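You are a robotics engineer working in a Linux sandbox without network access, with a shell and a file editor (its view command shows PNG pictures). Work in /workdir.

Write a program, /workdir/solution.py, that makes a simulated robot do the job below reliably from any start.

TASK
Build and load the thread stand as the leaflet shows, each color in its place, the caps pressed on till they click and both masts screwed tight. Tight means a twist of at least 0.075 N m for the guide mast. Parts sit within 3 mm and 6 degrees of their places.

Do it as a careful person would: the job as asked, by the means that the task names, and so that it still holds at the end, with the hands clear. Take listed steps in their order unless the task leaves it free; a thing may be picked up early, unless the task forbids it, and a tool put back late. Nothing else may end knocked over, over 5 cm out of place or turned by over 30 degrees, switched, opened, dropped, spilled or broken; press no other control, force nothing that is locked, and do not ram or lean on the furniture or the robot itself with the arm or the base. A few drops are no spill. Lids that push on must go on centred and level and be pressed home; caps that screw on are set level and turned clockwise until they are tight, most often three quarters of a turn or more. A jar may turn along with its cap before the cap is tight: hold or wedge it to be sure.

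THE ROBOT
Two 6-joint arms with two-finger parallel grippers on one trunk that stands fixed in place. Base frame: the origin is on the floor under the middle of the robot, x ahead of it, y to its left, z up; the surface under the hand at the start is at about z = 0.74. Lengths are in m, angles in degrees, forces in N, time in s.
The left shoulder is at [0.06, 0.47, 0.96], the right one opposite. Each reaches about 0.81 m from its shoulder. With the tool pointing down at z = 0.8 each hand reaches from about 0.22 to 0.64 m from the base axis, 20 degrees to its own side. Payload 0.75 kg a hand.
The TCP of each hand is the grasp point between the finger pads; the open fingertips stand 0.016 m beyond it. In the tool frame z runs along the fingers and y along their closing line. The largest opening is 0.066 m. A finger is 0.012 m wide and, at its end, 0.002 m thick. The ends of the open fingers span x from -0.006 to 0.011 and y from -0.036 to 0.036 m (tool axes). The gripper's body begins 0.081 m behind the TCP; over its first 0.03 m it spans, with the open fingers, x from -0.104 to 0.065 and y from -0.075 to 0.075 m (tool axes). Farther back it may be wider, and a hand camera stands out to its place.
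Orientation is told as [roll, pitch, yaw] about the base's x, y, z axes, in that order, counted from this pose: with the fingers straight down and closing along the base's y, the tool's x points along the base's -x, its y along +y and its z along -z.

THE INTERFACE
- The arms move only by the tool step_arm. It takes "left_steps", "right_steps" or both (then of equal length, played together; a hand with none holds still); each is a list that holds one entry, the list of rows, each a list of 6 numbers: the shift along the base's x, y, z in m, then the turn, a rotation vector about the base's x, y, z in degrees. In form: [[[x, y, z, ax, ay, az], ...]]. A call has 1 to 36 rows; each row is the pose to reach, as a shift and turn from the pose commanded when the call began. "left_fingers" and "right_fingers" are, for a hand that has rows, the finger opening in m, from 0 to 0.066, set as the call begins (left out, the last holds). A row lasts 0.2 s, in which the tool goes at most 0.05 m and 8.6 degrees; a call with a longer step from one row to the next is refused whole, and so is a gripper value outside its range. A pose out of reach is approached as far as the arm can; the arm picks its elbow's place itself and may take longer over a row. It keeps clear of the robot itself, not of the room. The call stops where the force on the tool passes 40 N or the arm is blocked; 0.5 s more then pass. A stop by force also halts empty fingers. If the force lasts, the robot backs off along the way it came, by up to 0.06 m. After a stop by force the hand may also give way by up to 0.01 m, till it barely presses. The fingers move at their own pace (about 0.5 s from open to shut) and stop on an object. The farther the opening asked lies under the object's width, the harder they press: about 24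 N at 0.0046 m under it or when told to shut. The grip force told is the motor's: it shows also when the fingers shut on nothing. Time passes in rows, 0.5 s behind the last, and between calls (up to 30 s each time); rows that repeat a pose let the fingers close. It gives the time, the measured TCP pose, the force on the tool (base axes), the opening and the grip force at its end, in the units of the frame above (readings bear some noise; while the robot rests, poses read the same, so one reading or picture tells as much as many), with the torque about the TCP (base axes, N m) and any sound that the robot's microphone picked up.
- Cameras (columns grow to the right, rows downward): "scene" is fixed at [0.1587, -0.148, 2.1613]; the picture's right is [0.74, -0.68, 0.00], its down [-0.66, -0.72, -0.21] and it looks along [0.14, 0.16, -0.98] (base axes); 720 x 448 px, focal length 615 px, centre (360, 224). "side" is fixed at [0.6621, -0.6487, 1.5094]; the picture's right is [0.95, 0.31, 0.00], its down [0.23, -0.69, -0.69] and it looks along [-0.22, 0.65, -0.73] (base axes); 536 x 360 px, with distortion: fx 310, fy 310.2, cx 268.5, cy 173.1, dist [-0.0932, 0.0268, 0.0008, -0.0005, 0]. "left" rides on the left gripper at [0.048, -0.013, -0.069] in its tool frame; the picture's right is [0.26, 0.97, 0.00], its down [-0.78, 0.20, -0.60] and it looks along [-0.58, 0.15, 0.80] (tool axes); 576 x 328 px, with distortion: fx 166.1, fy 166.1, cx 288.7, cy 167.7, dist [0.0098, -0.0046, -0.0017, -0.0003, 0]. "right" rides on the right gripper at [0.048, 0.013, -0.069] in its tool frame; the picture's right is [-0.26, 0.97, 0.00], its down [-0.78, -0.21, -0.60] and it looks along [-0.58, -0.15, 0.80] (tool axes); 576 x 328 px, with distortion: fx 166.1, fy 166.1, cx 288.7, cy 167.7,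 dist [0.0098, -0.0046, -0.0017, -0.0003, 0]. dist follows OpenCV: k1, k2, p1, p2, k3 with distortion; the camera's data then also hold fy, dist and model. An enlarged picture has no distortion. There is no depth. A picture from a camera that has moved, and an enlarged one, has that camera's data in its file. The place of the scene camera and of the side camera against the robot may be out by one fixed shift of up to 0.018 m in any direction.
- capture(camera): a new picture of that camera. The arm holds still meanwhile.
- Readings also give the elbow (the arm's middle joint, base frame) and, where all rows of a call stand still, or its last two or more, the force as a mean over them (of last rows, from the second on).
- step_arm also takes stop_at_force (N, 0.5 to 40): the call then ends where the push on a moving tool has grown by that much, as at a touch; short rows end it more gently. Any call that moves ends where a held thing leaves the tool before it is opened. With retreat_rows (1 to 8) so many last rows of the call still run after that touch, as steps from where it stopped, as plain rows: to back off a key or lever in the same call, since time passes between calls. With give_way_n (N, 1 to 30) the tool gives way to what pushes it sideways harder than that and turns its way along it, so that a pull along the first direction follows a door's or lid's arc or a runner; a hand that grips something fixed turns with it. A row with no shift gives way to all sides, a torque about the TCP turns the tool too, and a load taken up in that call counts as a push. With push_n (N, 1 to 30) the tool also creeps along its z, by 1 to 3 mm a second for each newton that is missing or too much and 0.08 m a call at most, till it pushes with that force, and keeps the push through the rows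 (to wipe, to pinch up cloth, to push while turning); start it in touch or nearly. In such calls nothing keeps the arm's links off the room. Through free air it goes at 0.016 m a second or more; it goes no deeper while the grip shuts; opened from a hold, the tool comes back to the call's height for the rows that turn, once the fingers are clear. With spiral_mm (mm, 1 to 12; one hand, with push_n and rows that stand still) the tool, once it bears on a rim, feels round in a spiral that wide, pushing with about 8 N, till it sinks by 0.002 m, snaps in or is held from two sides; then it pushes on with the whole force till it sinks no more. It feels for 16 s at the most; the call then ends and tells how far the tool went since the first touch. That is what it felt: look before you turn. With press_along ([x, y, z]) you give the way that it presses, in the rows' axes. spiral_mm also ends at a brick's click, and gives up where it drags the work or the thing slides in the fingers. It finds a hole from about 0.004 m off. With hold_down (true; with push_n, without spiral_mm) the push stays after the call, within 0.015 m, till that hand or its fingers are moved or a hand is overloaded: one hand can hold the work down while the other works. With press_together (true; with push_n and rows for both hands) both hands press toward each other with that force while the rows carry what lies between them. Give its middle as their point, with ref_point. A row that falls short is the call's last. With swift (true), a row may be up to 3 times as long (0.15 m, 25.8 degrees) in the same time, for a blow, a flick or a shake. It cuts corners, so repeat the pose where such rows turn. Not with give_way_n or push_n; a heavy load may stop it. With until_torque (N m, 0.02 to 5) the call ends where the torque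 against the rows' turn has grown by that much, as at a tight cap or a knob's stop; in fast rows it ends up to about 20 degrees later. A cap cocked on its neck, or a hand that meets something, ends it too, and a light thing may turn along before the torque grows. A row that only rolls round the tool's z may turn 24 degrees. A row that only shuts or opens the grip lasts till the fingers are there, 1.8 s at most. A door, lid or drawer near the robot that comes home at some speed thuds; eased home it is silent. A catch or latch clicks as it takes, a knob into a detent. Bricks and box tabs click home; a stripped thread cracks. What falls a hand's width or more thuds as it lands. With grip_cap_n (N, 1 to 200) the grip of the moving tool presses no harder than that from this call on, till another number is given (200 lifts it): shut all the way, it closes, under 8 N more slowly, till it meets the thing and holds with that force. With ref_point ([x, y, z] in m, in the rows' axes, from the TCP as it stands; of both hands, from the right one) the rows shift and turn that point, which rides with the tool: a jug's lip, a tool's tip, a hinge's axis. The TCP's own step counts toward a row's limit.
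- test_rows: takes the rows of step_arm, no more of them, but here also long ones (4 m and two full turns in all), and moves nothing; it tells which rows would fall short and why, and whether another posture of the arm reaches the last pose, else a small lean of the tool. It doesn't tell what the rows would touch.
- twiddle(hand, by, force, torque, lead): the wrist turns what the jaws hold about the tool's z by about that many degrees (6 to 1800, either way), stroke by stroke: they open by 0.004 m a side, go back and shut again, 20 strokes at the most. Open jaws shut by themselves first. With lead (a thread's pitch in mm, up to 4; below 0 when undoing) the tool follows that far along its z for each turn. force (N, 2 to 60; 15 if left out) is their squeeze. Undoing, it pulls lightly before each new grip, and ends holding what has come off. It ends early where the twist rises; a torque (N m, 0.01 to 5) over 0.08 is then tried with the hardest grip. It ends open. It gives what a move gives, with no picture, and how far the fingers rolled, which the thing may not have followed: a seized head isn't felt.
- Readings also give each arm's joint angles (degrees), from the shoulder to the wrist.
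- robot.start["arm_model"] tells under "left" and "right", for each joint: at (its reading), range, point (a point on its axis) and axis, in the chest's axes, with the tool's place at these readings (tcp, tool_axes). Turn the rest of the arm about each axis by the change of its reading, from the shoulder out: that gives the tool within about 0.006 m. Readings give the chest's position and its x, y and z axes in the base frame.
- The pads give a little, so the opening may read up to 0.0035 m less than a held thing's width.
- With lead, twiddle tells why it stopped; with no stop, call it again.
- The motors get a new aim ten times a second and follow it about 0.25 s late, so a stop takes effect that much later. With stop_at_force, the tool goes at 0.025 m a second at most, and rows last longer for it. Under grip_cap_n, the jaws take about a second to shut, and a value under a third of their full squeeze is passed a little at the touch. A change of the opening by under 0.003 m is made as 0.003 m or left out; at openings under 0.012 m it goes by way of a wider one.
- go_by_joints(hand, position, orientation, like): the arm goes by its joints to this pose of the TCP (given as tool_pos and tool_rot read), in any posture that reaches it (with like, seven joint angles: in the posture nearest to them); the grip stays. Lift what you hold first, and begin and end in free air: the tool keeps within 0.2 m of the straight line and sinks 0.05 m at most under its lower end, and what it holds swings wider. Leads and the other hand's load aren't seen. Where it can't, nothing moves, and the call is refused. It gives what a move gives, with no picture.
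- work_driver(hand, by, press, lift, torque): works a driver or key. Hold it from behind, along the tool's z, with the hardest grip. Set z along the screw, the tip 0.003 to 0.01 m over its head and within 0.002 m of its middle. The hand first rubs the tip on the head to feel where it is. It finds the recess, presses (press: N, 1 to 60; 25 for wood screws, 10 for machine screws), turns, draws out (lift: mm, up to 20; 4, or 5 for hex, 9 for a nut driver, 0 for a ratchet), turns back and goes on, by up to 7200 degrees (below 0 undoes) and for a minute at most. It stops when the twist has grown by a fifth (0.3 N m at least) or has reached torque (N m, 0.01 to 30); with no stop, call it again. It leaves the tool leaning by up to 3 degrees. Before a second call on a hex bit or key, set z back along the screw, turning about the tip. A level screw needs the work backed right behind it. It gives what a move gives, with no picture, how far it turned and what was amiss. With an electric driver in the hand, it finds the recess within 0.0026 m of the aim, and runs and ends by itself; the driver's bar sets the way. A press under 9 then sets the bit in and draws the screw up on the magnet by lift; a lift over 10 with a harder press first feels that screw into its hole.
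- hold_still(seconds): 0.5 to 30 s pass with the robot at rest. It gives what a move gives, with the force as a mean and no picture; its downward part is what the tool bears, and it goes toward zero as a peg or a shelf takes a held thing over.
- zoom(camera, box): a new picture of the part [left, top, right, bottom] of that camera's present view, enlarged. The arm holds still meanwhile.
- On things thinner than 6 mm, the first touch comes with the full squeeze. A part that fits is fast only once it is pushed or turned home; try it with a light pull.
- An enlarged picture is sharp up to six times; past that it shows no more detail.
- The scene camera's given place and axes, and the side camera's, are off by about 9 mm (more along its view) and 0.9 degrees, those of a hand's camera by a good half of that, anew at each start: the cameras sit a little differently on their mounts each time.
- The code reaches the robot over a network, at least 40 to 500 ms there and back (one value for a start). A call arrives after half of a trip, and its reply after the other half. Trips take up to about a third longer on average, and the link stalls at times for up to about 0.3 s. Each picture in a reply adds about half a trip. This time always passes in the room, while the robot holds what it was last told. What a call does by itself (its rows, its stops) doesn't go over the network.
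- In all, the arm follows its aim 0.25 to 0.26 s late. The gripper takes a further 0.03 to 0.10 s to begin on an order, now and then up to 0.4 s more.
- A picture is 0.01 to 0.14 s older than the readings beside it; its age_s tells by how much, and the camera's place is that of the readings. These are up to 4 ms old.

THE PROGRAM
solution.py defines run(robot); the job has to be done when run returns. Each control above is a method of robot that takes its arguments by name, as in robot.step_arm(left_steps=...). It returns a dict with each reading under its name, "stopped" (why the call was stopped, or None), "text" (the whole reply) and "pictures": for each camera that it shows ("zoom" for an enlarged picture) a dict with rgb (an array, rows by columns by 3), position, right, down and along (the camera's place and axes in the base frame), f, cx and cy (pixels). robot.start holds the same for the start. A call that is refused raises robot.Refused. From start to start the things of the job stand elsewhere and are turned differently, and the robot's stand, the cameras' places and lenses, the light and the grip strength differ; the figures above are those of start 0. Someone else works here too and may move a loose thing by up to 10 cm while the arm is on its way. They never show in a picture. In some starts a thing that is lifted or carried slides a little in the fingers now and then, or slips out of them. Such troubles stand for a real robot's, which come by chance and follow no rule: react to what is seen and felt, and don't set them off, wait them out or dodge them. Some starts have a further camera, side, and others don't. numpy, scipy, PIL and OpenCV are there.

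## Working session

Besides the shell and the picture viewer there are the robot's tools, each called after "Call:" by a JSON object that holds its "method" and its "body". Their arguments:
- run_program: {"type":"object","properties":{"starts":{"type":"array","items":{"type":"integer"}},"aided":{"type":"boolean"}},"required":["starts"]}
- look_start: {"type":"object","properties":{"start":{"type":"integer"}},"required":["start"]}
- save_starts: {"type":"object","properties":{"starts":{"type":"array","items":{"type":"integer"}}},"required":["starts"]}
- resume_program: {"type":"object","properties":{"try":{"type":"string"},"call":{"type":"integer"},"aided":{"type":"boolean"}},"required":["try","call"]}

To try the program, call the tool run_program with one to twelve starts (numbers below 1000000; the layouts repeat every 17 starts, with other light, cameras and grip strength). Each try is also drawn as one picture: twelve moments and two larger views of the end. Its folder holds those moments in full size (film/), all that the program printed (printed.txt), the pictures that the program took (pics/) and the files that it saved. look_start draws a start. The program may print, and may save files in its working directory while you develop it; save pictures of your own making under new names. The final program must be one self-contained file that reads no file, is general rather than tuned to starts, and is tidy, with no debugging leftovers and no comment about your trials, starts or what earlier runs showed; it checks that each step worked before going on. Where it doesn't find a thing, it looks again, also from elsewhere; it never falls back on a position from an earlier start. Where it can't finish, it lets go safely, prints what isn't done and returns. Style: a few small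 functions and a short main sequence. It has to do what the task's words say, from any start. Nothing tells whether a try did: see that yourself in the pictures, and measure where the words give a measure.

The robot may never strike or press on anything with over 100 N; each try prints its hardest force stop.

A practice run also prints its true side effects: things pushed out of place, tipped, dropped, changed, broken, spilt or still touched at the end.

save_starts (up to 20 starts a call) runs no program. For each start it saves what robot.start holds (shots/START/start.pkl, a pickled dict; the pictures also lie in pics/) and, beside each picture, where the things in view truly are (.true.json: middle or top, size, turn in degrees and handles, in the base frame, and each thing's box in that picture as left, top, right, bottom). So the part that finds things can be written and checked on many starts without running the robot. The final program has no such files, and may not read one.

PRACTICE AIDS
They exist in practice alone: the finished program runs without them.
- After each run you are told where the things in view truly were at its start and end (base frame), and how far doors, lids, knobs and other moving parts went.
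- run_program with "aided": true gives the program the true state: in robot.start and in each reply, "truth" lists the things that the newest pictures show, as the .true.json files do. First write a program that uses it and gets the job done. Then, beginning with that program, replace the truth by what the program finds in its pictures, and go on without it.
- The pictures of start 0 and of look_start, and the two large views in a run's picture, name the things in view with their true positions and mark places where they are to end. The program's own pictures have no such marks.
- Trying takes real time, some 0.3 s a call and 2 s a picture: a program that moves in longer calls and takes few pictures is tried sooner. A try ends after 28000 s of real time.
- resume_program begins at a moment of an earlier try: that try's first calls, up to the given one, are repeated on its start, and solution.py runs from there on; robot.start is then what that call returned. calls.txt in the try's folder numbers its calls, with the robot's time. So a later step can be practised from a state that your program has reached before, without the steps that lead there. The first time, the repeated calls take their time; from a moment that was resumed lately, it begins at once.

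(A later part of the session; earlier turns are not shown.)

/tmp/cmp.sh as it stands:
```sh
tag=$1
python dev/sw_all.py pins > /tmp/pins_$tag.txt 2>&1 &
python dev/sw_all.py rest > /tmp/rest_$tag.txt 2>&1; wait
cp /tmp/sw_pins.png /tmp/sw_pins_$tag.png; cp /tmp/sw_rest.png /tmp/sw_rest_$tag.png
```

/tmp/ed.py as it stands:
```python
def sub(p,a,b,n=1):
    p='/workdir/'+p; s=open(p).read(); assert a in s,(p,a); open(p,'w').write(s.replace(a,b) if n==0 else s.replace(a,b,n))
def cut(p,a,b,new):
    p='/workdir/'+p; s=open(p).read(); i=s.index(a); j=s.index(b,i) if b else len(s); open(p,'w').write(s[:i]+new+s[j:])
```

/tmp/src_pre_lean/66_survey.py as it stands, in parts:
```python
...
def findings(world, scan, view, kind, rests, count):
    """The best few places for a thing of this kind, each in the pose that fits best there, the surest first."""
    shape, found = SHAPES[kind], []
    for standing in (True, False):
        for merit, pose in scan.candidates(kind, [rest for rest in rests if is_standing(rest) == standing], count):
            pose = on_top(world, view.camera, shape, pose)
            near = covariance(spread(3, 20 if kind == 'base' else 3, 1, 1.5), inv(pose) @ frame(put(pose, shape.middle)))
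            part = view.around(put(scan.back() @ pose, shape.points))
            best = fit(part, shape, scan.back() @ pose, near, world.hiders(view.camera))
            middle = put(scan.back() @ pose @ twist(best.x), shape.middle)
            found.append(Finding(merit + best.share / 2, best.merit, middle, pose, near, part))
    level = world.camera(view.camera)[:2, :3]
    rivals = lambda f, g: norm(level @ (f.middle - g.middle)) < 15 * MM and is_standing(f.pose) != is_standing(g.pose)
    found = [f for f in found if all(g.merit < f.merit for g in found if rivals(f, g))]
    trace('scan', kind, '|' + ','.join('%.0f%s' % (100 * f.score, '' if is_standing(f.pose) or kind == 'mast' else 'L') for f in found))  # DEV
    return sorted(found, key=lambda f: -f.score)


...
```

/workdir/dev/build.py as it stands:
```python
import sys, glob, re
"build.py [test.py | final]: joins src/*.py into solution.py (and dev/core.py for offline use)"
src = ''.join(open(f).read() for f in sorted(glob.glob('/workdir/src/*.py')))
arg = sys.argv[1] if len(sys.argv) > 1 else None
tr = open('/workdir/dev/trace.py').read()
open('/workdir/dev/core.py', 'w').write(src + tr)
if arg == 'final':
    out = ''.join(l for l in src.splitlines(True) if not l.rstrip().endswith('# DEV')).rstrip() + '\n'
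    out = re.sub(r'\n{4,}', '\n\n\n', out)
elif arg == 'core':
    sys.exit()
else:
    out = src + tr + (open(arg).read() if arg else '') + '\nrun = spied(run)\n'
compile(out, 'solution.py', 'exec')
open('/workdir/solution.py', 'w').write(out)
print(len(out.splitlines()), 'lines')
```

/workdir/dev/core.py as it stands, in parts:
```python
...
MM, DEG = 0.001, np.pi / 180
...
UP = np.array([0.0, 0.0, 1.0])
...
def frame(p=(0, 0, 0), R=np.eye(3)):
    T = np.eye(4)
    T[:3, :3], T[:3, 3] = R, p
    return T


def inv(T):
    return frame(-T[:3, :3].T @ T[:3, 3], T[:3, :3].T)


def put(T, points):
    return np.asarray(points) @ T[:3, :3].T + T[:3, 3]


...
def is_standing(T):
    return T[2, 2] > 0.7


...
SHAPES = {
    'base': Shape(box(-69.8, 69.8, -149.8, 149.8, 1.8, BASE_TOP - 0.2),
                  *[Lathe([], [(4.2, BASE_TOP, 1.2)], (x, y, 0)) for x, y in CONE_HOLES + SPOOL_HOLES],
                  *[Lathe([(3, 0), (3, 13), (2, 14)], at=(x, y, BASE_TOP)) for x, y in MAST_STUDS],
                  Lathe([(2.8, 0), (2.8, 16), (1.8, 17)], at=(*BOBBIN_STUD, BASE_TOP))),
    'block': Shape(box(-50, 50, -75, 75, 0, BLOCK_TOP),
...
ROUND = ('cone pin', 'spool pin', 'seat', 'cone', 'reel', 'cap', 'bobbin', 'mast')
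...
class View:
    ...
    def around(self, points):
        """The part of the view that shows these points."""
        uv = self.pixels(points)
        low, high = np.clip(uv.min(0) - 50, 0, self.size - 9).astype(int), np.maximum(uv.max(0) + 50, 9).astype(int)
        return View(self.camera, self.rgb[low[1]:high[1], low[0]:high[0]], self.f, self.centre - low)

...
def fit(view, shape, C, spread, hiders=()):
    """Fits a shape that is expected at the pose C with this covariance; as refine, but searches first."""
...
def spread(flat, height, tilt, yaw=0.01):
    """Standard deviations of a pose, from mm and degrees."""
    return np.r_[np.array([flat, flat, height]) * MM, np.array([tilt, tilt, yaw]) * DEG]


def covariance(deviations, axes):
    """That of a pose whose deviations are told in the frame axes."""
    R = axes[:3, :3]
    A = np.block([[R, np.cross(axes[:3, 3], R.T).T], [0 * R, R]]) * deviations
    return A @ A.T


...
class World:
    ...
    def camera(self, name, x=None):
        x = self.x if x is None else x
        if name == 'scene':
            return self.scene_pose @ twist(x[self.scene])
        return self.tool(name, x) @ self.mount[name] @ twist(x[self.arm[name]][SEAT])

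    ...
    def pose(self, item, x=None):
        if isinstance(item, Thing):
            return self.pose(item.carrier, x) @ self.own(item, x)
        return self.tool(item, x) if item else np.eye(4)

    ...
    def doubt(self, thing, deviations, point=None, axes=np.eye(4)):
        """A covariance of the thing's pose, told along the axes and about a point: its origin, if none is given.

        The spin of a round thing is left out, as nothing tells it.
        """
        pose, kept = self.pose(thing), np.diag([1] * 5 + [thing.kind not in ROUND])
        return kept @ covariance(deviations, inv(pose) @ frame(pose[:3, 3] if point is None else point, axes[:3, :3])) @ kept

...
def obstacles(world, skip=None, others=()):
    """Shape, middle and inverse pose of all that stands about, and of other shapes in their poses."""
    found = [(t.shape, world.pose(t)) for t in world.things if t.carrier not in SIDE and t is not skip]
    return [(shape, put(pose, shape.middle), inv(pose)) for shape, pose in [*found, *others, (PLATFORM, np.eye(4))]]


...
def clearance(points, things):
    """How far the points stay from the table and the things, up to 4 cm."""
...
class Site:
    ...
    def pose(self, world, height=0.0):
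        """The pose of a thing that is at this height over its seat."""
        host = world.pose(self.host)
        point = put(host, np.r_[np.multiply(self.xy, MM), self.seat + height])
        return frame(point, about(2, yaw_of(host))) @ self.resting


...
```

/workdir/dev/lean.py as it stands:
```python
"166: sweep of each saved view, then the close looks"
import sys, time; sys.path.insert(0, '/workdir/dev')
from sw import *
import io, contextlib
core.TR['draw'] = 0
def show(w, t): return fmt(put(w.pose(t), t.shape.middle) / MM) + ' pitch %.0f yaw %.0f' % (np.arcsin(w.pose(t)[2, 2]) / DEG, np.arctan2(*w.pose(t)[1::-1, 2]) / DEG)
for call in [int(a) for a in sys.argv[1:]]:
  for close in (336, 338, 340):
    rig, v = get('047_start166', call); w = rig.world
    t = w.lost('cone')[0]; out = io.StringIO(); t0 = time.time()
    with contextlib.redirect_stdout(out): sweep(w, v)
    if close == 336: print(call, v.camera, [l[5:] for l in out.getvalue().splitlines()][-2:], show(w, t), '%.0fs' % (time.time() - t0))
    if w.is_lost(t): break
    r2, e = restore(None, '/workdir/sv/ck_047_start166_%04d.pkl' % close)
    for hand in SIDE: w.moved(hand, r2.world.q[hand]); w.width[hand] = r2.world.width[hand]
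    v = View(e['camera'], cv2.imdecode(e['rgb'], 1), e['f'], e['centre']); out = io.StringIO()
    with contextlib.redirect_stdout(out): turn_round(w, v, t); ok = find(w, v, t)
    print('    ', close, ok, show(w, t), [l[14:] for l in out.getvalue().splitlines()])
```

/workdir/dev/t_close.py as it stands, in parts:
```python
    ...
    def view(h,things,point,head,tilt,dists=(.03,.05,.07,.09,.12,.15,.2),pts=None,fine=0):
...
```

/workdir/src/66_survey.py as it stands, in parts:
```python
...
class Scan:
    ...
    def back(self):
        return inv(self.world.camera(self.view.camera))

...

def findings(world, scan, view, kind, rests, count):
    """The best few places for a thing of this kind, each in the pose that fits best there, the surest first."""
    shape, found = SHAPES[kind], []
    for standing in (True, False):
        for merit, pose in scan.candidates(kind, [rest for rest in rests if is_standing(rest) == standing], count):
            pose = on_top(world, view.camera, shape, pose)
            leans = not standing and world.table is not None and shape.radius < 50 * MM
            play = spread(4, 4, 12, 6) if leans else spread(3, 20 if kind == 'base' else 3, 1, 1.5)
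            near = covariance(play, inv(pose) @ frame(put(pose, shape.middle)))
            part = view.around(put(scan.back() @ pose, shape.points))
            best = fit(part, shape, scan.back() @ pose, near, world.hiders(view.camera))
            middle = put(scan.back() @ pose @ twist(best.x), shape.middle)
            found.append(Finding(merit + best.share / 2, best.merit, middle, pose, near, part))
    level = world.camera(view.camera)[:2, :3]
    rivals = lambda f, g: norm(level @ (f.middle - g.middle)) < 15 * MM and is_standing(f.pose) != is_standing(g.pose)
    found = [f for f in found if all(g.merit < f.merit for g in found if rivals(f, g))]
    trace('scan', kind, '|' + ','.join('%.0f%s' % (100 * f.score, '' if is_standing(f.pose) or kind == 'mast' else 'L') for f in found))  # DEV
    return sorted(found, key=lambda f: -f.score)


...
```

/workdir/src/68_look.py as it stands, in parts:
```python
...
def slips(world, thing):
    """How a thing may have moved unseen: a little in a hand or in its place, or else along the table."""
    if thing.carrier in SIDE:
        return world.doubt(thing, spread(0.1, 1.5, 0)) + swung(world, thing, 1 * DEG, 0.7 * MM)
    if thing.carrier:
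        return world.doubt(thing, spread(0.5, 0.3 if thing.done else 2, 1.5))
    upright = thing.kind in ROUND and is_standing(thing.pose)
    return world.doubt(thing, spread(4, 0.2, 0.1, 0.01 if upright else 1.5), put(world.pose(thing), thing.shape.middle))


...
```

```bash
cd /workdir; cp -r src /tmp/src_lean; cp /tmp/src_pre_lean/66_survey.py src/; python dev/build.py core; bash /tmp/cmp.sh old; cp /tmp/src_lean/66_survey.py src/; python dev/build.py core; cat /tmp/pins_old.txt | cut -c1-200; echo; diff /tmp/rest_old.txt /tmp/rest_new.txt | cut -c1-220
```

```text
102 386 scene ['spool pin |116,55,54,87L,71L,91L,56L'] [('spool pin', '[450.9 -52.5 796.3]', 'up 1.00')]
104 96 scene ['cone pin |84,77,61,72,86L,81L,74L,59L,61L'] [('cone pin', '[579.8 -86.7 744.0]', 'up 0.00')]
106 70 scene ['cone pin |67,55,55,58,53,120L,59L,58L,50L,57L'] [('cone pin', '[374.0 -57.3 745.7]', 'up -0.02')]
106 324 scene ['spool pin |61,62,64,102L,74L,59L,74L,61L'] [('spool pin', '[484.6 -165.1 744.2]', 'up 0.01')]
108 361 scene ['spool pin |61,61,60,66,114L,55L,57L,54L'] [('spool pin', '[432.6 -73.9 766.4]', 'up 0.03')]
113 363 scene ['spool pin |69,60,65,59,55,115L,87L,69L,74L,73L'] [('spool pin', '[439.5 -202.9 767.1]', 'up -0.01')]
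116 70 scene ['cone pin |74,68,61,73,73,104L,91L,82L,91L,81L'] [('cone pin', '[561.3 -218.5 765.1]', 'up 0.00')]
116 397 scene ['spool pin |109,73,73,62,62,80L,90L,74L,75L,64L'] [('spool pin', '[491.6 -175.7 798.4]', 'up 1.00')]
132 121 scene ['cone pin |71,70,70,63,62,114L,65L,61L,60L,61L'] [('cone pin', '[556.0 -272.0 745.6]', 'up 0.01')]
144 75 scene ['cone pin |112,66,22,54L,50L,50L'] [('cone pin', '[511.7 -298.8 805.6]', 'up 1.00')]
145 75 scene ['cone pin |72,73,61,35,45,102L,47L,73L,47L,42L'] [('cone pin', '[575.6 -90.1 740.4]', 'up -0.02')]
146 126 scene ['cone pin |106,67,61,63,61,80L,73L,71L,56L'] [('cone pin', '[501.4 -174.6 806.3]', 'up 1.00')]
147 70 scene ['cone pin |68,55,51,47,49,96L,80L,68L,61L,74L'] [('cone pin', '[556.9 -21.2 741.1]', 'up -0.03')]
148 99 scene ['cone pin |63,60,52,119L,59L,53L'] [('cone pin', '[568.8 -152.1 740.9]', 'up -0.01')]
149 100 scene ['cone pin |74,58,45,125L,75L,47L'] [('cone pin', '[559.8 -237.2 742.0]', 'up 0.03')]
151 100 scene ['cone pin |62,63,60,101L,55L,51L'] [('cone pin', '[559.6 -95.4 748.6]', 'up 0.01')]
152 97 scene ['cone pin |67,61,62,58,104L,77L,76L,51L,75L'] [('cone pin', '[551.5 -367.4 769.2]', 'up 0.03')]
152 147 scene [] []
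155 79 scene ['cone pin |56,59,52,56,55,91L,89L,81L,54L'] [('cone pin', '[499.2 -203.4 769.5]', 'up 0.02')]

1,3c1,3
< 102 263 scene ['cone |63,57,53,113L,70L,64L,68L'] [('yellow cone', '[616.5 230.9 758.3]', 'up -0.10')]
< 103 194 scene ['seat |125,43,43,43,61L,56L,50L,51L'] [('seat', '[500.6 336.9 754.9]', 'up 1.00')]
< 103 246 scene ['cone |70,58,62,60,58,122L,62L,55L,58L,55L'] [('blue cone', '[638.2 -38.3 761.4]', 'up -0.11')]
---
> 102 263 scene ['cone |63,57,53,114L,73L,72L,67L,69L'] [('yellow cone', '[619.2 229.8 754.4]', 'up -0.23')]
> 103 194 scene ['seat |125,43,43,43,62L,55L,59L,50L'] [('seat', '[500.6 336.9 754.9]', 'up 1.00')]
> 103 246 scene ['cone |70,58,62,60,58,123L,70L,57L,67L,61L'] [('blue cone', '[638.0 -38.4 761.7]', 'up -0.11')]
9,12c9,12
< 103 494 scene ['cap |131,66,86L,79L'] [('cap', '[427.4 -209.9 769.5]', 'up 1.00')]
< 105 197 scene ['seat |137,78,54,89L,69L'] [('seat', '[346.3 262.2 754.7]', 'up 1.00')]
< 105 283 scene ['cone |86,74,67,112L,90L,68L,65L,67L'] [('yellow cone', '[475.9 243.3 759.8]', 'up -0.09'), ('green reel', '[460.4 334.3 768.4]', 'up 1.00')]
< 105 432 scene ['reel |129,81,81,51,49,94L,78L,58L,61L'] [('pink reel', '[337.9 162.1 767.6]', 'up 1.00')]
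---
> 103 494 scene ['cap |131,77,111L,88L,86L'] [('cap', '[427.4 -209.9 769.5]', 'up 1.00')]
> 105 197 scene ['seat |137,56,54,91L,90L,79L,75L'] [('seat', '[346.3 262.2 754.7]', 'up 1.00')]
> 105 283 scene ['cone |67,113L,96L,71L,72L,78L'] [('yellow cone', '[478.0 244.0 756.2]', 'up -0.18'), ('green reel', '[460.4 334.3 768.4]', 'up 1.00')]
> 105 432 scene ['reel |129,81,81,51,49,100L,85L,74L,69L'] [('pink reel', '[337.9 162.1 767.6]', 'up 1.00')]
14,32c14,32
< 108 182 scene ['cone |115,85,64,68,72L,61L,57L'] [('yellow cone', '[564.0 252.7 772.2]', 'up 1.00'), ('seat', '[487.3 316.3 754.7]', 'up 1.00')]
< 108 254 scene ['cone |139,69,64,57,56,71L,68L,59L'] [('blue cone', '[324.8 -80.0 771.6]', 'up 1.00')]
< 108 474 scene ['reel |134,51,50,56,40,73L,70L,62L,71L'] [('green reel', '[629.3 126.0 766.9]', 'up 1.00')]
< 113 203 scene ['seat |137,49,41,62L,65L,59L'] [('seat', '[367.9 306.8 755.1]', 'up 1.00')]
< 115 149 scene ['seat |133,50,52,76L,66L'] [('seat', '[379.5 104.7 751.4]', 'up 1.00')]
< 115 251 scene ['cone |136,74,75,76,81L,73L,77L,66L'] [('blue cone', '[365.1 -17.8 772.7]', 'up 1.00')]
< 115 276 scene ['cone |75,75,65,81L,76L,70L'] [('blue cone', '[381.5 -19.2 -8123.2]', 'up 1.00')]
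< 118 267 scene ['cone |129,63,59,59,53,73L,71L,68L,58L'] [('yellow cone', '[511.1 186.6 777.6]', 'up 1.00')]
< 118 512 scene ['cap |136,59,55,77L,82L,82L'] [('cap', '[503.2 -243.4 768.7]', 'up 1.00')]
< 135 142 scene ['seat |114,46,45,39,72L,60L,60L'] [('seat', '[334.1 122.6 757.2]', 'up 1.00')]
< 135 420 scene ['reel |126,50,44,41,43,69L,58L,60L,71L'] [('pink reel', '[399.0 -73.1 766.8]', 'up 1.00')]
< 135 447 scene ['reel |127,50,44,42,44,65L,60L,72L,72L'] [('pink reel', '[394.8 -71.4 765.9]', 'up 1.00')]
< 135 579 scene ['bobbin |141,57,51,92L,93L,92L,90L'] [('bobbin', '[447.0 -446.4 754.4]', 'up 1.00')]
< 144 168 scene ['seat |139,46,61L'] [('seat', '[329.5 64.1 757.2]', 'up 1.00')]
< 144 300 scene ['cone |119,71,56,69L'] [('yellow cone', '[463.0 186.1 773.7]', 'up 1.00')]
< 144 422 scene ['spool pin |98,67,64,61,75L,59L,60L,71L'] [('spool pin', '[460.9 -284.3 775.7]', 'up 1.00')]
< 149 400 scene ['spool pin |61,63,66,59,113L,67L,70L,68L'] [('spool pin', '[317.2 -247.5 742.0]', 'up -0.01')]
< 152 165 scene ['cone pin |72,75,87,84,104L,116L,81L,82L,75L'] [('cone pin', '[610.4 -126.8 739.6]', 'up -0.02')]
< 154 217 scene ['cone |60,63,98L,70L,63L'] [('blue cone', '[685.9 -53.1 757.7]', 'up -0.10')]
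---
> 108 182 scene ['cone |115,64,68,56,74L,64L,70L,58L'] [('yellow cone', '[564.0 252.7 772.2]', 'up 1.00'), ('seat', '[487.3 316.3 754.7]', 'up 1.00')]
> 108 254 scene ['cone |139,69,64,57,56,73L,67L,62L'] [('blue cone', '[324.8 -80.0 771.6]', 'up 1.00')]
> 108 474 scene ['reel |134,51,50,56,40,82L,84L,81L,78L'] [('green reel', '[629.3 126.0 766.9]', 'up 1.00')]
> 113 203 scene ['seat |137,49,41,75L,68L,63L'] [('seat', '[367.9 306.8 755.1]', 'up 1.00')]
> 115 149 scene ['seat |133,50,52,84L,64L'] [('seat', '[379.5 104.7 751.4]', 'up 1.00')]
> 115 251 scene ['cone |136,74,75,76,81L,77L,80L,68L'] [('blue cone', '[365.1 -17.8 772.7]', 'up 1.00')]
> 115 276 scene ['cone |75,75,65,64,85L,79L,70L,60L'] [('blue cone', '[381.5 -19.2 -8123.2]', 'up 1.00')]
> 118 267 scene ['cone |129,63,59,59,53,73L,72L,71L,68L'] [('yellow cone', '[511.1 186.6 777.6]', 'up 1.00')]
> 118 512 scene ['cap |136,59,55,86L,80L,83L,86L'] [('cap', '[503.2 -243.4 768.7]', 'up 1.00')]
> 135 142 scene ['seat |114,45,46,45,39,72L,75L,82L'] [('seat', '[334.1 122.6 757.2]', 'up 1.00')]
> 135 420 scene ['reel |126,50,44,41,43,76L,64L,73L,73L'] [('pink reel', '[399.0 -73.1 766.8]', 'up 1.00')]
> 135 447 scene ['reel |127,50,44,42,44,77L,73L,73L,75L'] [('pink reel', '[394.8 -71.4 765.9]', 'up 1.00')]
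> 135 579 scene ['bobbin |141,57,51,113L,106L,108L,90L,100L'] [('bobbin', '[447.0 -446.4 754.4]', 'up 1.00')]
> 144 168 scene ['seat |139,46,67L,61L,60L'] [('seat', '[329.5 64.1 757.2]', 'up 1.00')]
> 144 300 scene ['cone |119,71,56,74L'] [('yellow cone', '[463.0 186.1 773.6]', 'up 1.00')]
> 144 422 scene ['spool pin |98,67,64,61,80L,65L,60L,73L'] [('spool pin', '[460.8 -284.3 775.7]', 'up 1.00')]
> 149 400 scene ['spool pin |61,63,66,114L,71L,69L'] [('spool pin', '[317.1 -247.6 741.6]', 'up -0.01')]
> 152 165 scene ['cone pin |72,75,87,84,103L,112L,82L,82L,75L'] [('cone pin', '[611.1 -127.1 737.7]', 'up -0.07')]
> 154 217 scene ['cone |63,60,63,102L,73L,72L,65L,67L'] [('blue cone', '[688.8 -55.2 752.9]', 'up -0.31')]
38,49c38,49
< 154 372 scene ['spool pin |75,65,65,65,60,126L,83L,70L,60L,63L'] [('spool pin', '[477.0 -328.4 766.3]', 'up -0.01')]
< 166 299 scene ['cone |90L,64L,56L'] [('red cone', '[582.5 200.4 -8115.1]', 'up 1.00')]
< 166 312 left ['cone |43,43,37,38,72L,57L,53L,49L,43L'] [('red cone', '[582.5 200.4 -8115.1]', 'up 1.00')]
< 166 323 right ['cone |51,44,46,46,44,77L,51L,51L,47L,55L'] [('red cone', '[582.5 200.4 -8115.1]', 'up 1.00')]
< 166 333 right ['cone |76,54,52,49,44,94L,80L,74L,61L,63L'] [('red cone', '[524.8 178.8 764.0]', 'up -0.15')]
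< 166 350 scene ['cone |56,89L,61L,56L'] [('red cone', '[524.8 178.8 -8236.0]', 'up -0.15')]
< 166 360 left ['cone |67,55,44,46,46,95L,66L,60L,60L,59L'] [('red cone', '[511.7 170.2 763.9]', 'up -0.11')]
< 166 376 left ['cone |57,53,44,46,48,89L,58L,64L,60L,61L'] [('red cone', '[511.7 170.2 -8236.1]', 'up -0.11')]
< 166 387 right ['cone |53,47,41,44,42,75L,50L,49L,56L,44L'] [('red cone', '[511.7 170.2 -8236.1]', 'up -0.11')]
< 166 397 right ['cone |69,53,43,39,43,91L,77L,74L,61L,62L'] [('red cone', '[511.7 170.2 -8236.1]', 'up -0.11')]
< 166 408 left ['cone |58,58,54,58,90L,80L,75L,73L'] [('red cone', '[511.7 170.2 -8236.1]', 'up -0.11')]
< 166 418 left ['cone |38,39,40,36,34,58L,65L,51L,52L,60L'] [('red cone', '[511.7 170.2 -8236.1]', 'up -0.11')]
---
> 154 372 scene ['spool pin |75,65,65,65,60,124L,81L,59L,63L,71L'] [('spool pin', '[476.4 -328.0 767.2]', 'up 0.02')]
> 166 299 scene ['cone |62,116L,62L,56L'] [('red cone', '[513.3 173.7 760.2]', 'up -0.47')]
> 166 312 left ['cone |43,43,37,38,92L,58L,63L,58L,64L'] [('red cone', '[511.3 172.8 765.7]', 'up -0.45')]
> 166 323 right ['cone |51,44,46,46,44,80L,55L,54L,49L,56L'] [('red cone', '[582.5 200.4 -8115.1]', 'up 1.00')]
> 166 333 right ['cone |76,54,52,44,104L,92L,77L,74L,66L'] [('red cone', '[527.3 185.1 756.0]', 'up -0.39')]
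> 166 350 scene ['cone |56,115L,61L,55L'] [('red cone', '[513.2 173.6 760.3]', 'up -0.47')]
> 166 360 left ['cone |67,44,46,46,117L,68L,62L,69L,53L'] [('red cone', '[510.6 172.9 765.0]', 'up -0.46')]
> 166 376 left ['cone |57,53,44,46,48,109L,60L,66L,63L,74L'] [('red cone', '[511.9 172.8 765.3]', 'up -0.47')]
> 166 387 right ['cone |53,47,41,44,42,83L,62L,57L,61L,48L'] [('red cone', '[511.7 170.2 -8236.1]', 'up -0.11')]
> 166 397 right ['cone |69,53,43,39,43,121L,90L,76L,75L,75L'] [('red cone', '[529.8 168.3 765.3]', 'up -0.41')]
> 166 408 left ['cone |58,58,54,58,114L,86L,82L,86L,76L'] [('red cone', '[510.5 172.9 765.3]', 'up -0.47')]
> 166 418 left ['cone |38,39,40,36,34,61L,73L,61L,63L,66L'] [('red cone', '[511.7 170.2 -8236.1]', 'up -0.11')]
```

```bash
cd /workdir; cp /tmp/src_pre_lean/66_survey.py /tmp/src_pre_lean/68_look.py src/; cat > /tmp/e4.py <<'EOF'
exec(open('/tmp/ed.py').read())
sub('src/66_survey.py', '''def findings(world, scan''', '''def has_fallen(kind, pose):
    return kind != 'mast' and not is_standing(pose)


def leeway(world, kind, pose):
    """The covariance of a pose that a scan gives; what has fallen beside another thing may lean on it."""
    shape = SHAPES[kind]
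    leans = has_fallen(kind, pose) and clearance(put(pose, shape.points) + 10 * MM * UP, obstacles(world)) < 9 * MM
    deviations = spread(4, 4, 12, 6) if leans else spread(3, 20 if kind == 'base' else 3, 1, 1.5)
    return covariance(deviations, inv(pose) @ frame(put(pose, shape.middle)))


def findings(world, scan''')
sub('src/66_survey.py', '''            near = covariance(spread(3, 20 if kind == 'base' else 3, 1, 1.5), inv(pose) @ frame(put(pose, shape.middle)))
            part = view.around(put(scan.back() @ pose, shape.points))
''', '''            near, part = leeway(world, kind, pose), view.around(put(scan.back() @ pose, shape.points))
''')
sub('src/68_look.py', '''    upright = thing.kind in ROUND and is_standing(thing.pose)
    return world.doubt(thing, spread(4, 0.2, 0.1, 0.01 if upright else 1.5), put(world.pose(thing), thing.shape.middle))
''', '''    deviations = spread(4, 2, 4, 4) if has_fallen(thing.kind, thing.pose) else spread(4, 0.2, 0.1, 1.5)
    return world.doubt(thing, deviations, put(world.pose(thing), thing.shape.middle))
''')
EOF
python /tmp/e4.py; python dev/build.py core; python dev/lean.py 299 312 333 350 360 376 397 408;  bash /tmp/cmp.sh new; diff /tmp/pins_old.txt /tmp/pins_new.txt | cut -c1-200;  diff /tmp/rest_old.txt /tmp/rest_new.txt | grep -v "^. 166" | cut -c1-220
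```

```text
299 scene ['an cone |62,116L,62L,56L', 'e 1 #0 s cone n100 sh 0.78 sur 2.8 d[-18.4 6.7 2.8] r[10.6 22.8 -3.0]'] [513.3 173.8 760.1] pitch -28 yaw 80 7s
     336 True [511.9 172.5 766.0] pitch -27 yaw 80 ['cone n221 sh 0.85 sur 1.4 d[-4.5 1.2 -3.9] r[0.2 -0.6 -0.0]']
     338 True [512.2 172.3 765.3] pitch -28 yaw 80 ['cone n173 sh 0.82 sur 1.3 d[-4.0 1.5 -3.9] r[0.6 -0.2 -0.0]']
     340 True [512.1 172.2 765.4] pitch -28 yaw 79 ['cone n247 sh 0.66 sur 1.4 d[-5.2 0.7 -3.7] r[0.7 0.7 -0.0]']
312 left ['an cone |43,43,37,38,92L,58L,63L,58L,64L', 'e 7 #0 l cone n134 sh 0.75 sur 2.7 d[-20.0 3.6 1.9] r[5.8 21.6 -1.6]'] [511.3 172.9 765.7] pitch -27 yaw 80 22s
     336 True [511.6 172.9 765.8] pitch -27 yaw 80 ['cone n218 sh 0.85 sur 0.2 d[-0.5 -0.3 -0.0] r[0.2 0.2 -0.0]']
     338 True [511.3 173.0 765.7] pitch -27 yaw 80 [' cone n173 sh 0.82 sur 0.3 d[-0.1 -0.1 -0.1] r[0.6 0.7 -0.0]']
     340 True [512.1 172.7 765.8] pitch -27 yaw 80 [' cone n249 sh 0.68 sur 0.5 d[-1.3 -0.9 0.2] r[0.6 1.3 -0.0]']
333 right ['an cone |76,54,52,49,44,94L,80L,77L,74L,66L', 'e 13 #0 r cone n58 sh 0.40 sur 2.7 d[-5.9 1.1 0.5] r[2.0 1.8 0.1]'] [524.8 178.8 764.0] pitch -9 yaw 42 9s
     336 False [524.8 178.8 764.0] pitch -9 yaw 42 [' cone n195 sh 0.07 sur 2.0 d[2.6 0.7 2.0] r[6.3 1.2 0.0] MOVED 11', ' cone n193 sh 0.07 sur 1.2 d[3.6 0.1 2.3] r[7.4 1.5 0.0] MOVED 16']
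     338 False [524.8 178.8 764.0] pitch -9 yaw 42 [' cone n169 sh 0.10 sur 2.1 d[-5.6 -1.5 -6.5] r[-3.1 0.2 -0.0]', ' cone n169 sh 0.11 sur 1.3 d[-6.2 -1.4 -6.9] r[-3.6 0.4 -0.0]']
     340 True [512.9 173.0 765.9] pitch -29 yaw 79 [' cone n245 sh 0.02 sur 0.8 d[-1.4 0.7 -2.8] r[1.7 2.2 -0.0]', ' cone n248 sh 0.66 sur 4.0 d[-12.8 -14.7 -5.0] r[-32.9 22.6 0.0] MOVED 427']
350 scene ['an cone |56,115L,61L,56L', 'e 22 #0 s cone n100 sh 0.81 sur 2.8 d[-18.5 6.8 2.8] r[10.6 22.9 -3.0]'] [513.3 173.7 760.2] pitch -28 yaw 80 6s
     336 True [511.9 172.4 766.0] pitch -27 yaw 80 [' cone n221 sh 0.85 sur 1.4 d[-4.4 1.1 -3.8] r[0.1 -0.7 -0.0]']
     338 True [512.1 172.2 765.3] pitch -28 yaw 79 [' cone n173 sh 0.82 sur 1.3 d[-3.9 1.5 -3.9] r[0.6 -0.3 -0.0]']
     340 True [512.0 172.1 765.4] pitch -28 yaw 79 [' cone n247 sh 0.66 sur 1.4 d[-5.1 0.6 -3.7] r[0.7 0.7 -0.0]']
360 left ['an cone |67,44,46,46,117L,68L,60L,69L,53L', 'e 28 #0 l cone n144 sh 0.74 sur 3.0 d[-19.6 6.4 2.5] r[10.2 22.1 -2.9]'] [510.6 172.9 764.9] pitch -27 yaw 80 4s
     336 True [511.3 172.7 765.5] pitch -27 yaw 80 [' cone n221 sh 0.85 sur 0.5 d[-0.9 -0.7 -0.4] r[0.5 -0.0 -0.0]']
     338 True [510.9 172.7 765.3] pitch -28 yaw 80 [' cone n173 sh 0.82 sur 0.4 d[-0.5 -0.5 -0.5] r[1.0 0.4 -0.0]']
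     340 True [511.9 172.3 765.6] pitch -28 yaw 80 [' cone n247 sh 0.66 sur 0.8 d[-1.7 -1.4 -0.3] r[1.1 1.3 -0.0]']
376 left ['an cone |57,53,44,46,48,109L,58L,66L,60L,74L', 'e 34 #0 l cone n149 sh 0.78 sur 3.1 d[-20.3 6.6 2.6] r[10.5 22.8 -2.9]'] [511.9 172.9 765.3] pitch -28 yaw 80 6s
     336 True [511.7 172.3 765.7] pitch -28 yaw 80 [' cone n221 sh 0.85 sur 0.4 d[-0.2 0.4 -0.4] r[0.2 -0.7 -0.0]']
     338 True [511.6 172.6 765.1] pitch -28 yaw 80 [' cone n173 sh 0.82 sur 0.2 d[0.2 0.6 -0.5] r[0.7 -0.3 -0.0]']
     340 True [512.6 172.4 765.8] pitch -28 yaw 80 [' cone n247 sh 0.66 sur 0.4 d[-1.0 -0.3 -0.4] r[0.8 0.6 -0.0]']
397 right ['an cone |69,53,43,39,43,91L,77L,76L,75L,75L', 'an cone |69,53,43,39,43,91L,77L,76L,75L,75L'] [511.7 170.2 -8236.1] pitch -6 yaw 92 5s
408 left ['an cone |58,58,54,58,114L,80L,75L,86L,76L', 'e 40 #0 l cone n120 sh 0.86 sur 3.6 d[-20.6 9.1 3.2] r[14.6 23.2 -4.1]'] [510.5 173.0 765.3] pitch -28 yaw 81 6s
     336 True [511.3 172.0 765.7] pitch -28 yaw 80 [' cone n221 sh 0.85 sur 0.5 d[-0.1 -0.5 -0.2] r[1.0 -0.9 -0.0]']
     338 True [511.1 172.1 765.3] pitch -28 yaw 80 [' cone n173 sh 0.81 sur 0.5 d[0.3 -0.3 -0.3] r[1.4 -0.4 -0.0]']
     340 True [512.0 171.8 766.1] pitch -28 yaw 80 [' cone n248 sh 0.67 sur 0.7 d[-0.8 -1.3 -0.1] r[1.5 0.4 -0.0]']
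1,5c1,5
< 102 386 scene ['spool pin |116,55,54,87L,71L,91L,56L'] [('spool pin', '[450.9 -52.5 796.3]', 'up 1.00')]
< 104 96 scene ['cone pin |84,77,61,72,86L,81L,74L,59L,61L'] [('cone pin', '[579.8 -86.7 744.0]', 'up 0.00')]
< 106 70 scene ['cone pin |67,55,55,58,53,120L,59L,58L,50L,57L'] [('cone pin', '[374.0 -57.3 745.7]', 'up -0.02')]
< 106 324 scene ['spool pin |61,62,64,102L,74L,59L,74L,61L'] [('spool pin', '[484.6 -165.1 744.2]', 'up 0.01')]
< 108 361 scene ['spool pin |61,61,60,66,114L,55L,57L,54L'] [('spool pin', '[432.6 -73.9 766.4]', 'up 0.03')]
---
> 102 386 scene ['spool pin |116,55,54,88L,78L,88L,56L'] [('spool pin', '[450.9 -52.5 796.3]', 'up 1.00')]
> 104 96 scene ['cone pin |84,77,61,72,83L,80L,56L,61L,61L'] [('cone pin', '[517.3 -63.2 -8131.3]', 'up 0.99')]
> 106 70 scene ['cone pin |67,55,55,58,53,120L,59L,58L,45L,57L'] [('cone pin', '[374.0 -57.3 745.7]', 'up -0.02')]
> 106 324 scene ['spool pin |61,62,64,102L,81L,59L,74L,61L'] [('spool pin', '[484.6 -165.1 744.3]', 'up 0.01')]
> 108 361 scene ['spool pin |61,61,60,66,110L,55L,58L,54L'] [('spool pin', '[432.1 -74.1 768.3]', 'up 0.05')]
9,11c9,11
< 132 121 scene ['cone pin |71,70,70,63,62,114L,65L,61L,60L,61L'] [('cone pin', '[556.0 -272.0 745.6]', 'up 0.01')]
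< 144 75 scene ['cone pin |112,66,22,54L,50L,50L'] [('cone pin', '[511.7 -298.8 805.6]', 'up 1.00')]
< 145 75 scene ['cone pin |72,73,61,35,45,102L,47L,73L,47L,42L'] [('cone pin', '[575.6 -90.1 740.4]', 'up -0.02')]
---
> 132 121 scene ['cone pin |71,70,70,63,62,114L,65L,63L,60L,61L'] [('cone pin', '[556.0 -272.0 745.6]', 'up 0.01')]
> 144 75 scene ['cone pin |112,66,22,54L,50L,51L'] [('cone pin', '[511.7 -298.8 805.6]', 'up 1.00')]
> 145 75 scene ['cone pin |72,73,61,35,45,104L,48L,76L,45L,42L'] [('cone pin', '[574.6 -90.7 740.1]', 'up -0.02')]
13,14c13,14
< 147 70 scene ['cone pin |68,55,51,47,49,96L,80L,68L,61L,74L'] [('cone pin', '[556.9 -21.2 741.1]', 'up -0.03')]
< 148 99 scene ['cone pin |63,60,52,119L,59L,53L'] [('cone pin', '[568.8 -152.1 740.9]', 'up -0.01')]
---
> 147 70 scene ['cone pin |68,55,51,47,49,102L,75L,76L,69L,75L'] [('cone pin', '[557.7 -21.9 740.1]', 'up -0.04')]
> 148 99 scene ['cone pin |63,60,52,120L,72L,53L'] [('cone pin', '[569.0 -152.1 741.0]', 'up 0.01')]
16,17c16,17
< 151 100 scene ['cone pin |62,63,60,101L,55L,51L'] [('cone pin', '[559.6 -95.4 748.6]', 'up 0.01')]
< 152 97 scene ['cone pin |67,61,62,58,104L,77L,76L,51L,75L'] [('cone pin', '[551.5 -367.4 769.2]', 'up 0.03')]
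---
> 151 100 scene ['cone pin |62,63,60,106L,55L,51L'] [('cone pin', '[564.9 -98.2 745.7]', 'up 0.01')]
> 152 97 scene ['cone pin |67,61,62,58,104L,77L,76L,52L,77L'] [('cone pin', '[551.5 -367.4 769.2]', 'up 0.03')]
19c19
< 155 79 scene ['cone pin |56,59,52,56,55,91L,89L,81L,54L'] [('cone pin', '[499.2 -203.4 769.5]', 'up 0.02')]
---
> 155 79 scene ['cone pin |56,59,56,55,95L,96L,88L,61L'] [('cone pin', '[499.4 -206.8 769.8]', 'up 0.04')]
1,3c1,3
< 102 263 scene ['cone |63,57,53,113L,70L,64L,68L'] [('yellow cone', '[616.5 230.9 758.3]', 'up -0.10')]
< 103 194 scene ['seat |125,43,43,43,61L,56L,50L,51L'] [('seat', '[500.6 336.9 754.9]', 'up 1.00')]
< 103 246 scene ['cone |70,58,62,60,58,122L,62L,55L,58L,55L'] [('blue cone', '[638.2 -38.3 761.4]', 'up -0.11')]
---
> 102 263 scene ['cone |63,57,53,114L,73L,72L,67L,69L'] [('yellow cone', '[619.2 229.8 754.2]', 'up -0.23')]
> 103 194 scene ['seat |125,43,43,43,61L,55L,59L,50L'] [('seat', '[500.6 336.9 754.9]', 'up 1.00')]
> 103 246 scene ['cone |70,58,62,60,58,123L,70L,57L,67L,55L'] [('blue cone', '[638.0 -38.4 761.7]', 'up -0.11')]
10,12c10,12
< 105 197 scene ['seat |137,78,54,89L,69L'] [('seat', '[346.3 262.2 754.7]', 'up 1.00')]
< 105 283 scene ['cone |86,74,67,112L,90L,68L,65L,67L'] [('yellow cone', '[475.9 243.3 759.8]', 'up -0.09'), ('green reel', '[460.4 334.3 768.4]', 'up 1.00')]
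< 105 432 scene ['reel |129,81,81,51,49,94L,78L,58L,61L'] [('pink reel', '[337.9 162.1 767.6]', 'up 1.00')]
---
> 105 197 scene ['seat |137,78,56,54,89L,69L,75L'] [('seat', '[346.3 262.2 754.7]', 'up 1.00')]
> 105 283 scene ['cone |86,74,67,112L,90L,71L,72L,67L'] [('yellow cone', '[475.9 243.3 759.8]', 'up -0.09'), ('green reel', '[460.4 334.3 768.4]', 'up 1.00')]
> 105 432 scene ['reel |129,81,81,51,49,94L,78L,58L,69L'] [('pink reel', '[337.9 162.1 767.6]', 'up 1.00')]
14,21c14,21
< 108 182 scene ['cone |115,85,64,68,72L,61L,57L'] [('yellow cone', '[564.0 252.7 772.2]', 'up 1.00'), ('seat', '[487.3 316.3 754.7]', 'up 1.00')]
< 108 254 scene ['cone |139,69,64,57,56,71L,68L,59L'] [('blue cone', '[324.8 -80.0 771.6]', 'up 1.00')]
< 108 474 scene ['reel |134,51,50,56,40,73L,70L,62L,71L'] [('green reel', '[629.3 126.0 766.9]', 'up 1.00')]
< 113 203 scene ['seat |137,49,41,62L,65L,59L'] [('seat', '[367.9 306.8 755.1]', 'up 1.00')]
< 115 149 scene ['seat |133,50,52,76L,66L'] [('seat', '[379.5 104.7 751.4]', 'up 1.00')]
< 115 251 scene ['cone |136,74,75,76,81L,73L,77L,66L'] [('blue cone', '[365.1 -17.8 772.7]', 'up 1.00')]
< 115 276 scene ['cone |75,75,65,81L,76L,70L'] [('blue cone', '[381.5 -19.2 -8123.2]', 'up 1.00')]
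< 118 267 scene ['cone |129,63,59,59,53,73L,71L,68L,58L'] [('yellow cone', '[511.1 186.6 777.6]', 'up 1.00')]
---
> 108 182 scene ['cone |115,85,64,68,56,74L,64L,58L'] [('yellow cone', '[564.0 252.7 772.2]', 'up 1.00'), ('seat', '[487.3 316.3 754.7]', 'up 1.00')]
> 108 254 scene ['cone |139,69,64,57,56,73L,67L,62L'] [('blue cone', '[324.8 -80.0 771.6]', 'up 1.00')]
> 108 474 scene ['reel |134,51,50,56,40,73L,70L,81L,71L'] [('green reel', '[629.3 126.0 766.9]', 'up 1.00')]
> 113 203 scene ['seat |137,49,41,62L,68L,59L'] [('seat', '[367.9 306.8 755.1]', 'up 1.00')]
> 115 149 scene ['seat |133,50,52,84L,64L'] [('seat', '[379.5 104.7 751.4]', 'up 1.00')]
> 115 251 scene ['cone |136,74,75,76,81L,77L,80L,66L'] [('blue cone', '[365.1 -17.8 772.7]', 'up 1.00')]
> 115 276 scene ['cone |75,75,65,64,85L,79L,70L,60L'] [('blue cone', '[381.5 -19.2 -8123.2]', 'up 1.00')]
> 118 267 scene ['cone |129,63,59,59,53,73L,71L,71L,68L'] [('yellow cone', '[511.1 186.6 777.6]', 'up 1.00')]
23,28c23,28
< 135 142 scene ['seat |114,46,45,39,72L,60L,60L'] [('seat', '[334.1 122.6 757.2]', 'up 1.00')]
< 135 420 scene ['reel |126,50,44,41,43,69L,58L,60L,71L'] [('pink reel', '[399.0 -73.1 766.8]', 'up 1.00')]
< 135 447 scene ['reel |127,50,44,42,44,65L,60L,72L,72L'] [('pink reel', '[394.8 -71.4 765.9]', 'up 1.00')]
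< 135 579 scene ['bobbin |141,57,51,92L,93L,92L,90L'] [('bobbin', '[447.0 -446.4 754.4]', 'up 1.00')]
< 144 168 scene ['seat |139,46,61L'] [('seat', '[329.5 64.1 757.2]', 'up 1.00')]
< 144 300 scene ['cone |119,71,56,69L'] [('yellow cone', '[463.0 186.1 773.7]', 'up 1.00')]
---
> 135 142 scene ['seat |114,46,45,39,72L,60L,82L'] [('seat', '[334.1 122.6 757.2]', 'up 1.00')]
> 135 420 scene ['reel |126,50,44,41,43,76L,64L,73L,71L'] [('pink reel', '[399.0 -73.1 766.8]', 'up 1.00')]
> 135 447 scene ['reel |127,50,44,42,44,77L,73L,72L,72L'] [('pink reel', '[394.8 -71.4 765.9]', 'up 1.00')]
> 135 579 scene ['bobbin |141,57,51,113L,106L,108L,90L'] [('bobbin', '[447.0 -446.4 754.4]', 'up 1.00')]
> 144 168 scene ['seat |139,46,67L,61L,60L'] [('seat', '[329.5 64.1 757.2]', 'up 1.00')]
> 144 300 scene ['cone |119,71,56,74L'] [('yellow cone', '[463.0 186.1 773.7]', 'up 1.00')]
31,32c31,32
< 152 165 scene ['cone pin |72,75,87,84,104L,116L,81L,82L,75L'] [('cone pin', '[610.4 -126.8 739.6]', 'up -0.02')]
< 154 217 scene ['cone |60,63,98L,70L,63L'] [('blue cone', '[685.9 -53.1 757.7]', 'up -0.10')]
---
> 152 165 scene ['cone pin |72,75,87,84,103L,112L,82L,82L,75L'] [('cone pin', '[611.1 -126.9 740.0]', 'up -0.02')]
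> 154 217 scene ['cone |63,60,63,98L,73L,72L,65L,67L'] [('blue cone', '[685.9 -53.1 757.7]', 'up -0.10')]
38,40c38,40
< 154 372 scene ['spool pin |75,65,65,65,60,126L,83L,70L,60L,63L'] [('spool pin', '[477.0 -328.4 766.3]', 'up -0.01')]
---
> 154 372 scene ['spool pin |75,65,65,65,60,126L,83L,70L,60L,71L'] [('spool pin', '[477.0 -328.4 766.3]', 'up -0.01')]
42,45c42,45
---
47,49c47,49
---
```

```bash
cd /workdir; cat > /tmp/e5.py <<'EOF'
exec(open('/tmp/ed.py').read())
cut('src/66_survey.py', 'def leeway(world', 'def findings(world', '''def examine(world, view, kind, pose):
    """The fit near a rough pose, and the covariance that was searched. What has fallen beside a thing may lean on it."""
    shape, C, hiders = SHAPES[kind], inv(world.camera(view.camera)) @ pose, world.hiders(view.camera)
    near, wide = [covariance(deviations, inv(pose) @ frame(put(pose, shape.middle)))
                  for deviations in (spread(3, 20 if kind == 'base' else 3, 1, 1.5), spread(4, 4, 12, 6))]
    level = fit(view, shape, C, near, hiders)
    if has_fallen(kind, pose) and clearance(put(pose, shape.points) + 10 * MM * UP, obstacles(world)) < 9 * MM:
        leant = fit(view, shape, C, wide, hiders)
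        if leant.merit > 1.25 * level.merit:
            return leant, wide
    return level, near


''')
sub('src/66_survey.py', '''            near, part = leeway(world, kind, pose), view.around(put(scan.back() @ pose, shape.points))
            best = fit(part, shape, scan.back() @ pose, near, world.hiders(view.camera))
''', '''            part = view.around(put(scan.back() @ pose, shape.points))
            best, near = examine(world, part, kind, pose)
''')
EOF
python /tmp/e5.py; sed -n '/def has_fallen/,/def claim/p' src/66_survey.py; python dev/build.py core; bash /tmp/cmp.sh new; python - <<'EOF'
for s in ('pins','rest'):
    for a,b in zip(open(f'/tmp/{s}_old.txt'),open(f'/tmp/{s}_new.txt')):
        if a.split('] [',1)[1]!=b.split('] [',1)[1]: print('<',a,'>',b,end='')
EOF
```

```text
def has_fallen(kind, pose):
    return kind != 'mast' and not is_standing(pose)


def examine(world, view, kind, pose):
    """The fit near a rough pose, and the covariance that was searched. What has fallen beside a thing may lean on it."""
    shape, C, hiders = SHAPES[kind], inv(world.camera(view.camera)) @ pose, world.hiders(view.camera)
    near, wide = [covariance(deviations, inv(pose) @ frame(put(pose, shape.middle)))
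                  for deviations in (spread(3, 20 if kind == 'base' else 3, 1, 1.5), spread(4, 4, 12, 6))]
    level = fit(view, shape, C, near, hiders)
    if has_fallen(kind, pose) and clearance(put(pose, shape.points) + 10 * MM * UP, obstacles(world)) < 9 * MM:
        leant = fit(view, shape, C, wide, hiders)
        if leant.merit > 1.25 * level.merit:
            return leant, wide
    return level, near


def findings(world, scan, view, kind, rests, count):
    """The best few places for a thing of this kind, each in the pose that fits best there, the surest first."""
    shape, found = SHAPES[kind], []
    for standing in (True, False):
        for merit, pose in scan.candidates(kind, [rest for rest in rests if is_standing(rest) == standing], count):
            pose = on_top(world, view.camera, shape, pose)
            part = view.around(put(scan.back() @ pose, shape.points))
            best, near = examine(world, part, kind, pose)
            middle = put(scan.back() @ pose @ twist(best.x), shape.middle)
            found.append(Finding(merit + best.share / 2, best.merit, middle, pose, near, part))
    level = world.camera(view.camera)[:2, :3]
    rivals = lambda f, g: norm(level @ (f.middle - g.middle)) < 15 * MM and is_standing(f.pose) != is_standing(g.pose)
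    found = [f for f in found if all(g.merit < f.merit for g in found if rivals(f, g))]
    trace('scan', kind, '|' + ','.join('%.0f%s' % (100 * f.score, '' if is_standing(f.pose) or kind == 'mast' else 'L') for f in found))  # DEV
    return sorted(found, key=lambda f: -f.score)


def claim(world, scan, kind, finding):
< 147 70 scene ['cone pin |68,55,51,47,49,96L,80L,68L,61L,74L'] [('cone pin', '[556.9 -21.2 741.1]', 'up -0.03')]
 > 147 70 scene ['cone pin |68,55,51,47,49,102L,80L,76L,69L,74L'] [('cone pin', '[557.7 -21.9 740.1]', 'up -0.04')]
< 151 100 scene ['cone pin |62,63,60,101L,55L,51L'] [('cone pin', '[559.6 -95.4 748.6]', 'up 0.01')]
 > 151 100 scene ['cone pin |62,63,60,106L,55L,51L'] [('cone pin', '[564.9 -98.2 745.7]', 'up 0.01')]
< 155 79 scene ['cone pin |56,59,52,56,55,91L,89L,81L,54L'] [('cone pin', '[499.2 -203.4 769.5]', 'up 0.02')]
 > 155 79 scene ['cone pin |56,59,56,55,95L,96L,88L,61L'] [('cone pin', '[499.4 -206.8 769.8]', 'up 0.04')]
< 166 299 scene ['cone |90L,64L,56L'] [('red cone', '[582.5 200.4 -8115.1]', 'up 1.00')]
 > 166 299 scene ['cone |62,116L,64L,56L'] [('red cone', '[513.3 173.8 760.1]', 'up -0.47')]
< 166 312 left ['cone |43,43,37,38,72L,57L,53L,49L,43L'] [('red cone', '[582.5 200.4 -8115.1]', 'up 1.00')]
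 > 166 312 left ['cone |43,43,37,38,92L,57L,63L,58L,64L'] [('red cone', '[511.3 172.9 765.7]', 'up -0.45')]
< 166 350 scene ['cone |56,89L,61L,56L'] [('red cone', '[524.8 178.8 -8236.0]', 'up -0.15')]
 > 166 350 scene ['cone |56,115L,61L,56L'] [('red cone', '[513.3 173.7 760.2]', 'up -0.47')]
< 166 360 left ['cone |67,55,44,46,46,95L,66L,60L,60L,59L'] [('red cone', '[511.7 170.2 763.9]', 'up -0.11')]
 > 166 360 left ['cone |67,44,46,46,117L,66L,60L,69L,59L'] [('red cone', '[510.6 172.9 764.9]', 'up -0.46')]
< 166 376 left ['cone |57,53,44,46,48,89L,58L,64L,60L,61L'] [('red cone', '[511.7 170.2 -8236.1]', 'up -0.11')]
 > 166 376 left ['cone |57,53,44,46,48,109L,58L,64L,60L,74L'] [('red cone', '[511.9 172.9 765.3]', 'up -0.47')]
< 166 408 left ['cone |58,58,54,58,90L,80L,75L,73L'] [('red cone', '[511.7 170.2 -8236.1]', 'up -0.11')]
 > 166 408 left ['cone |58,58,54,58,114L,80L,75L,86L,73L'] [('red cone', '[510.5 173.0 765.3]', 'up -0.47')]
```

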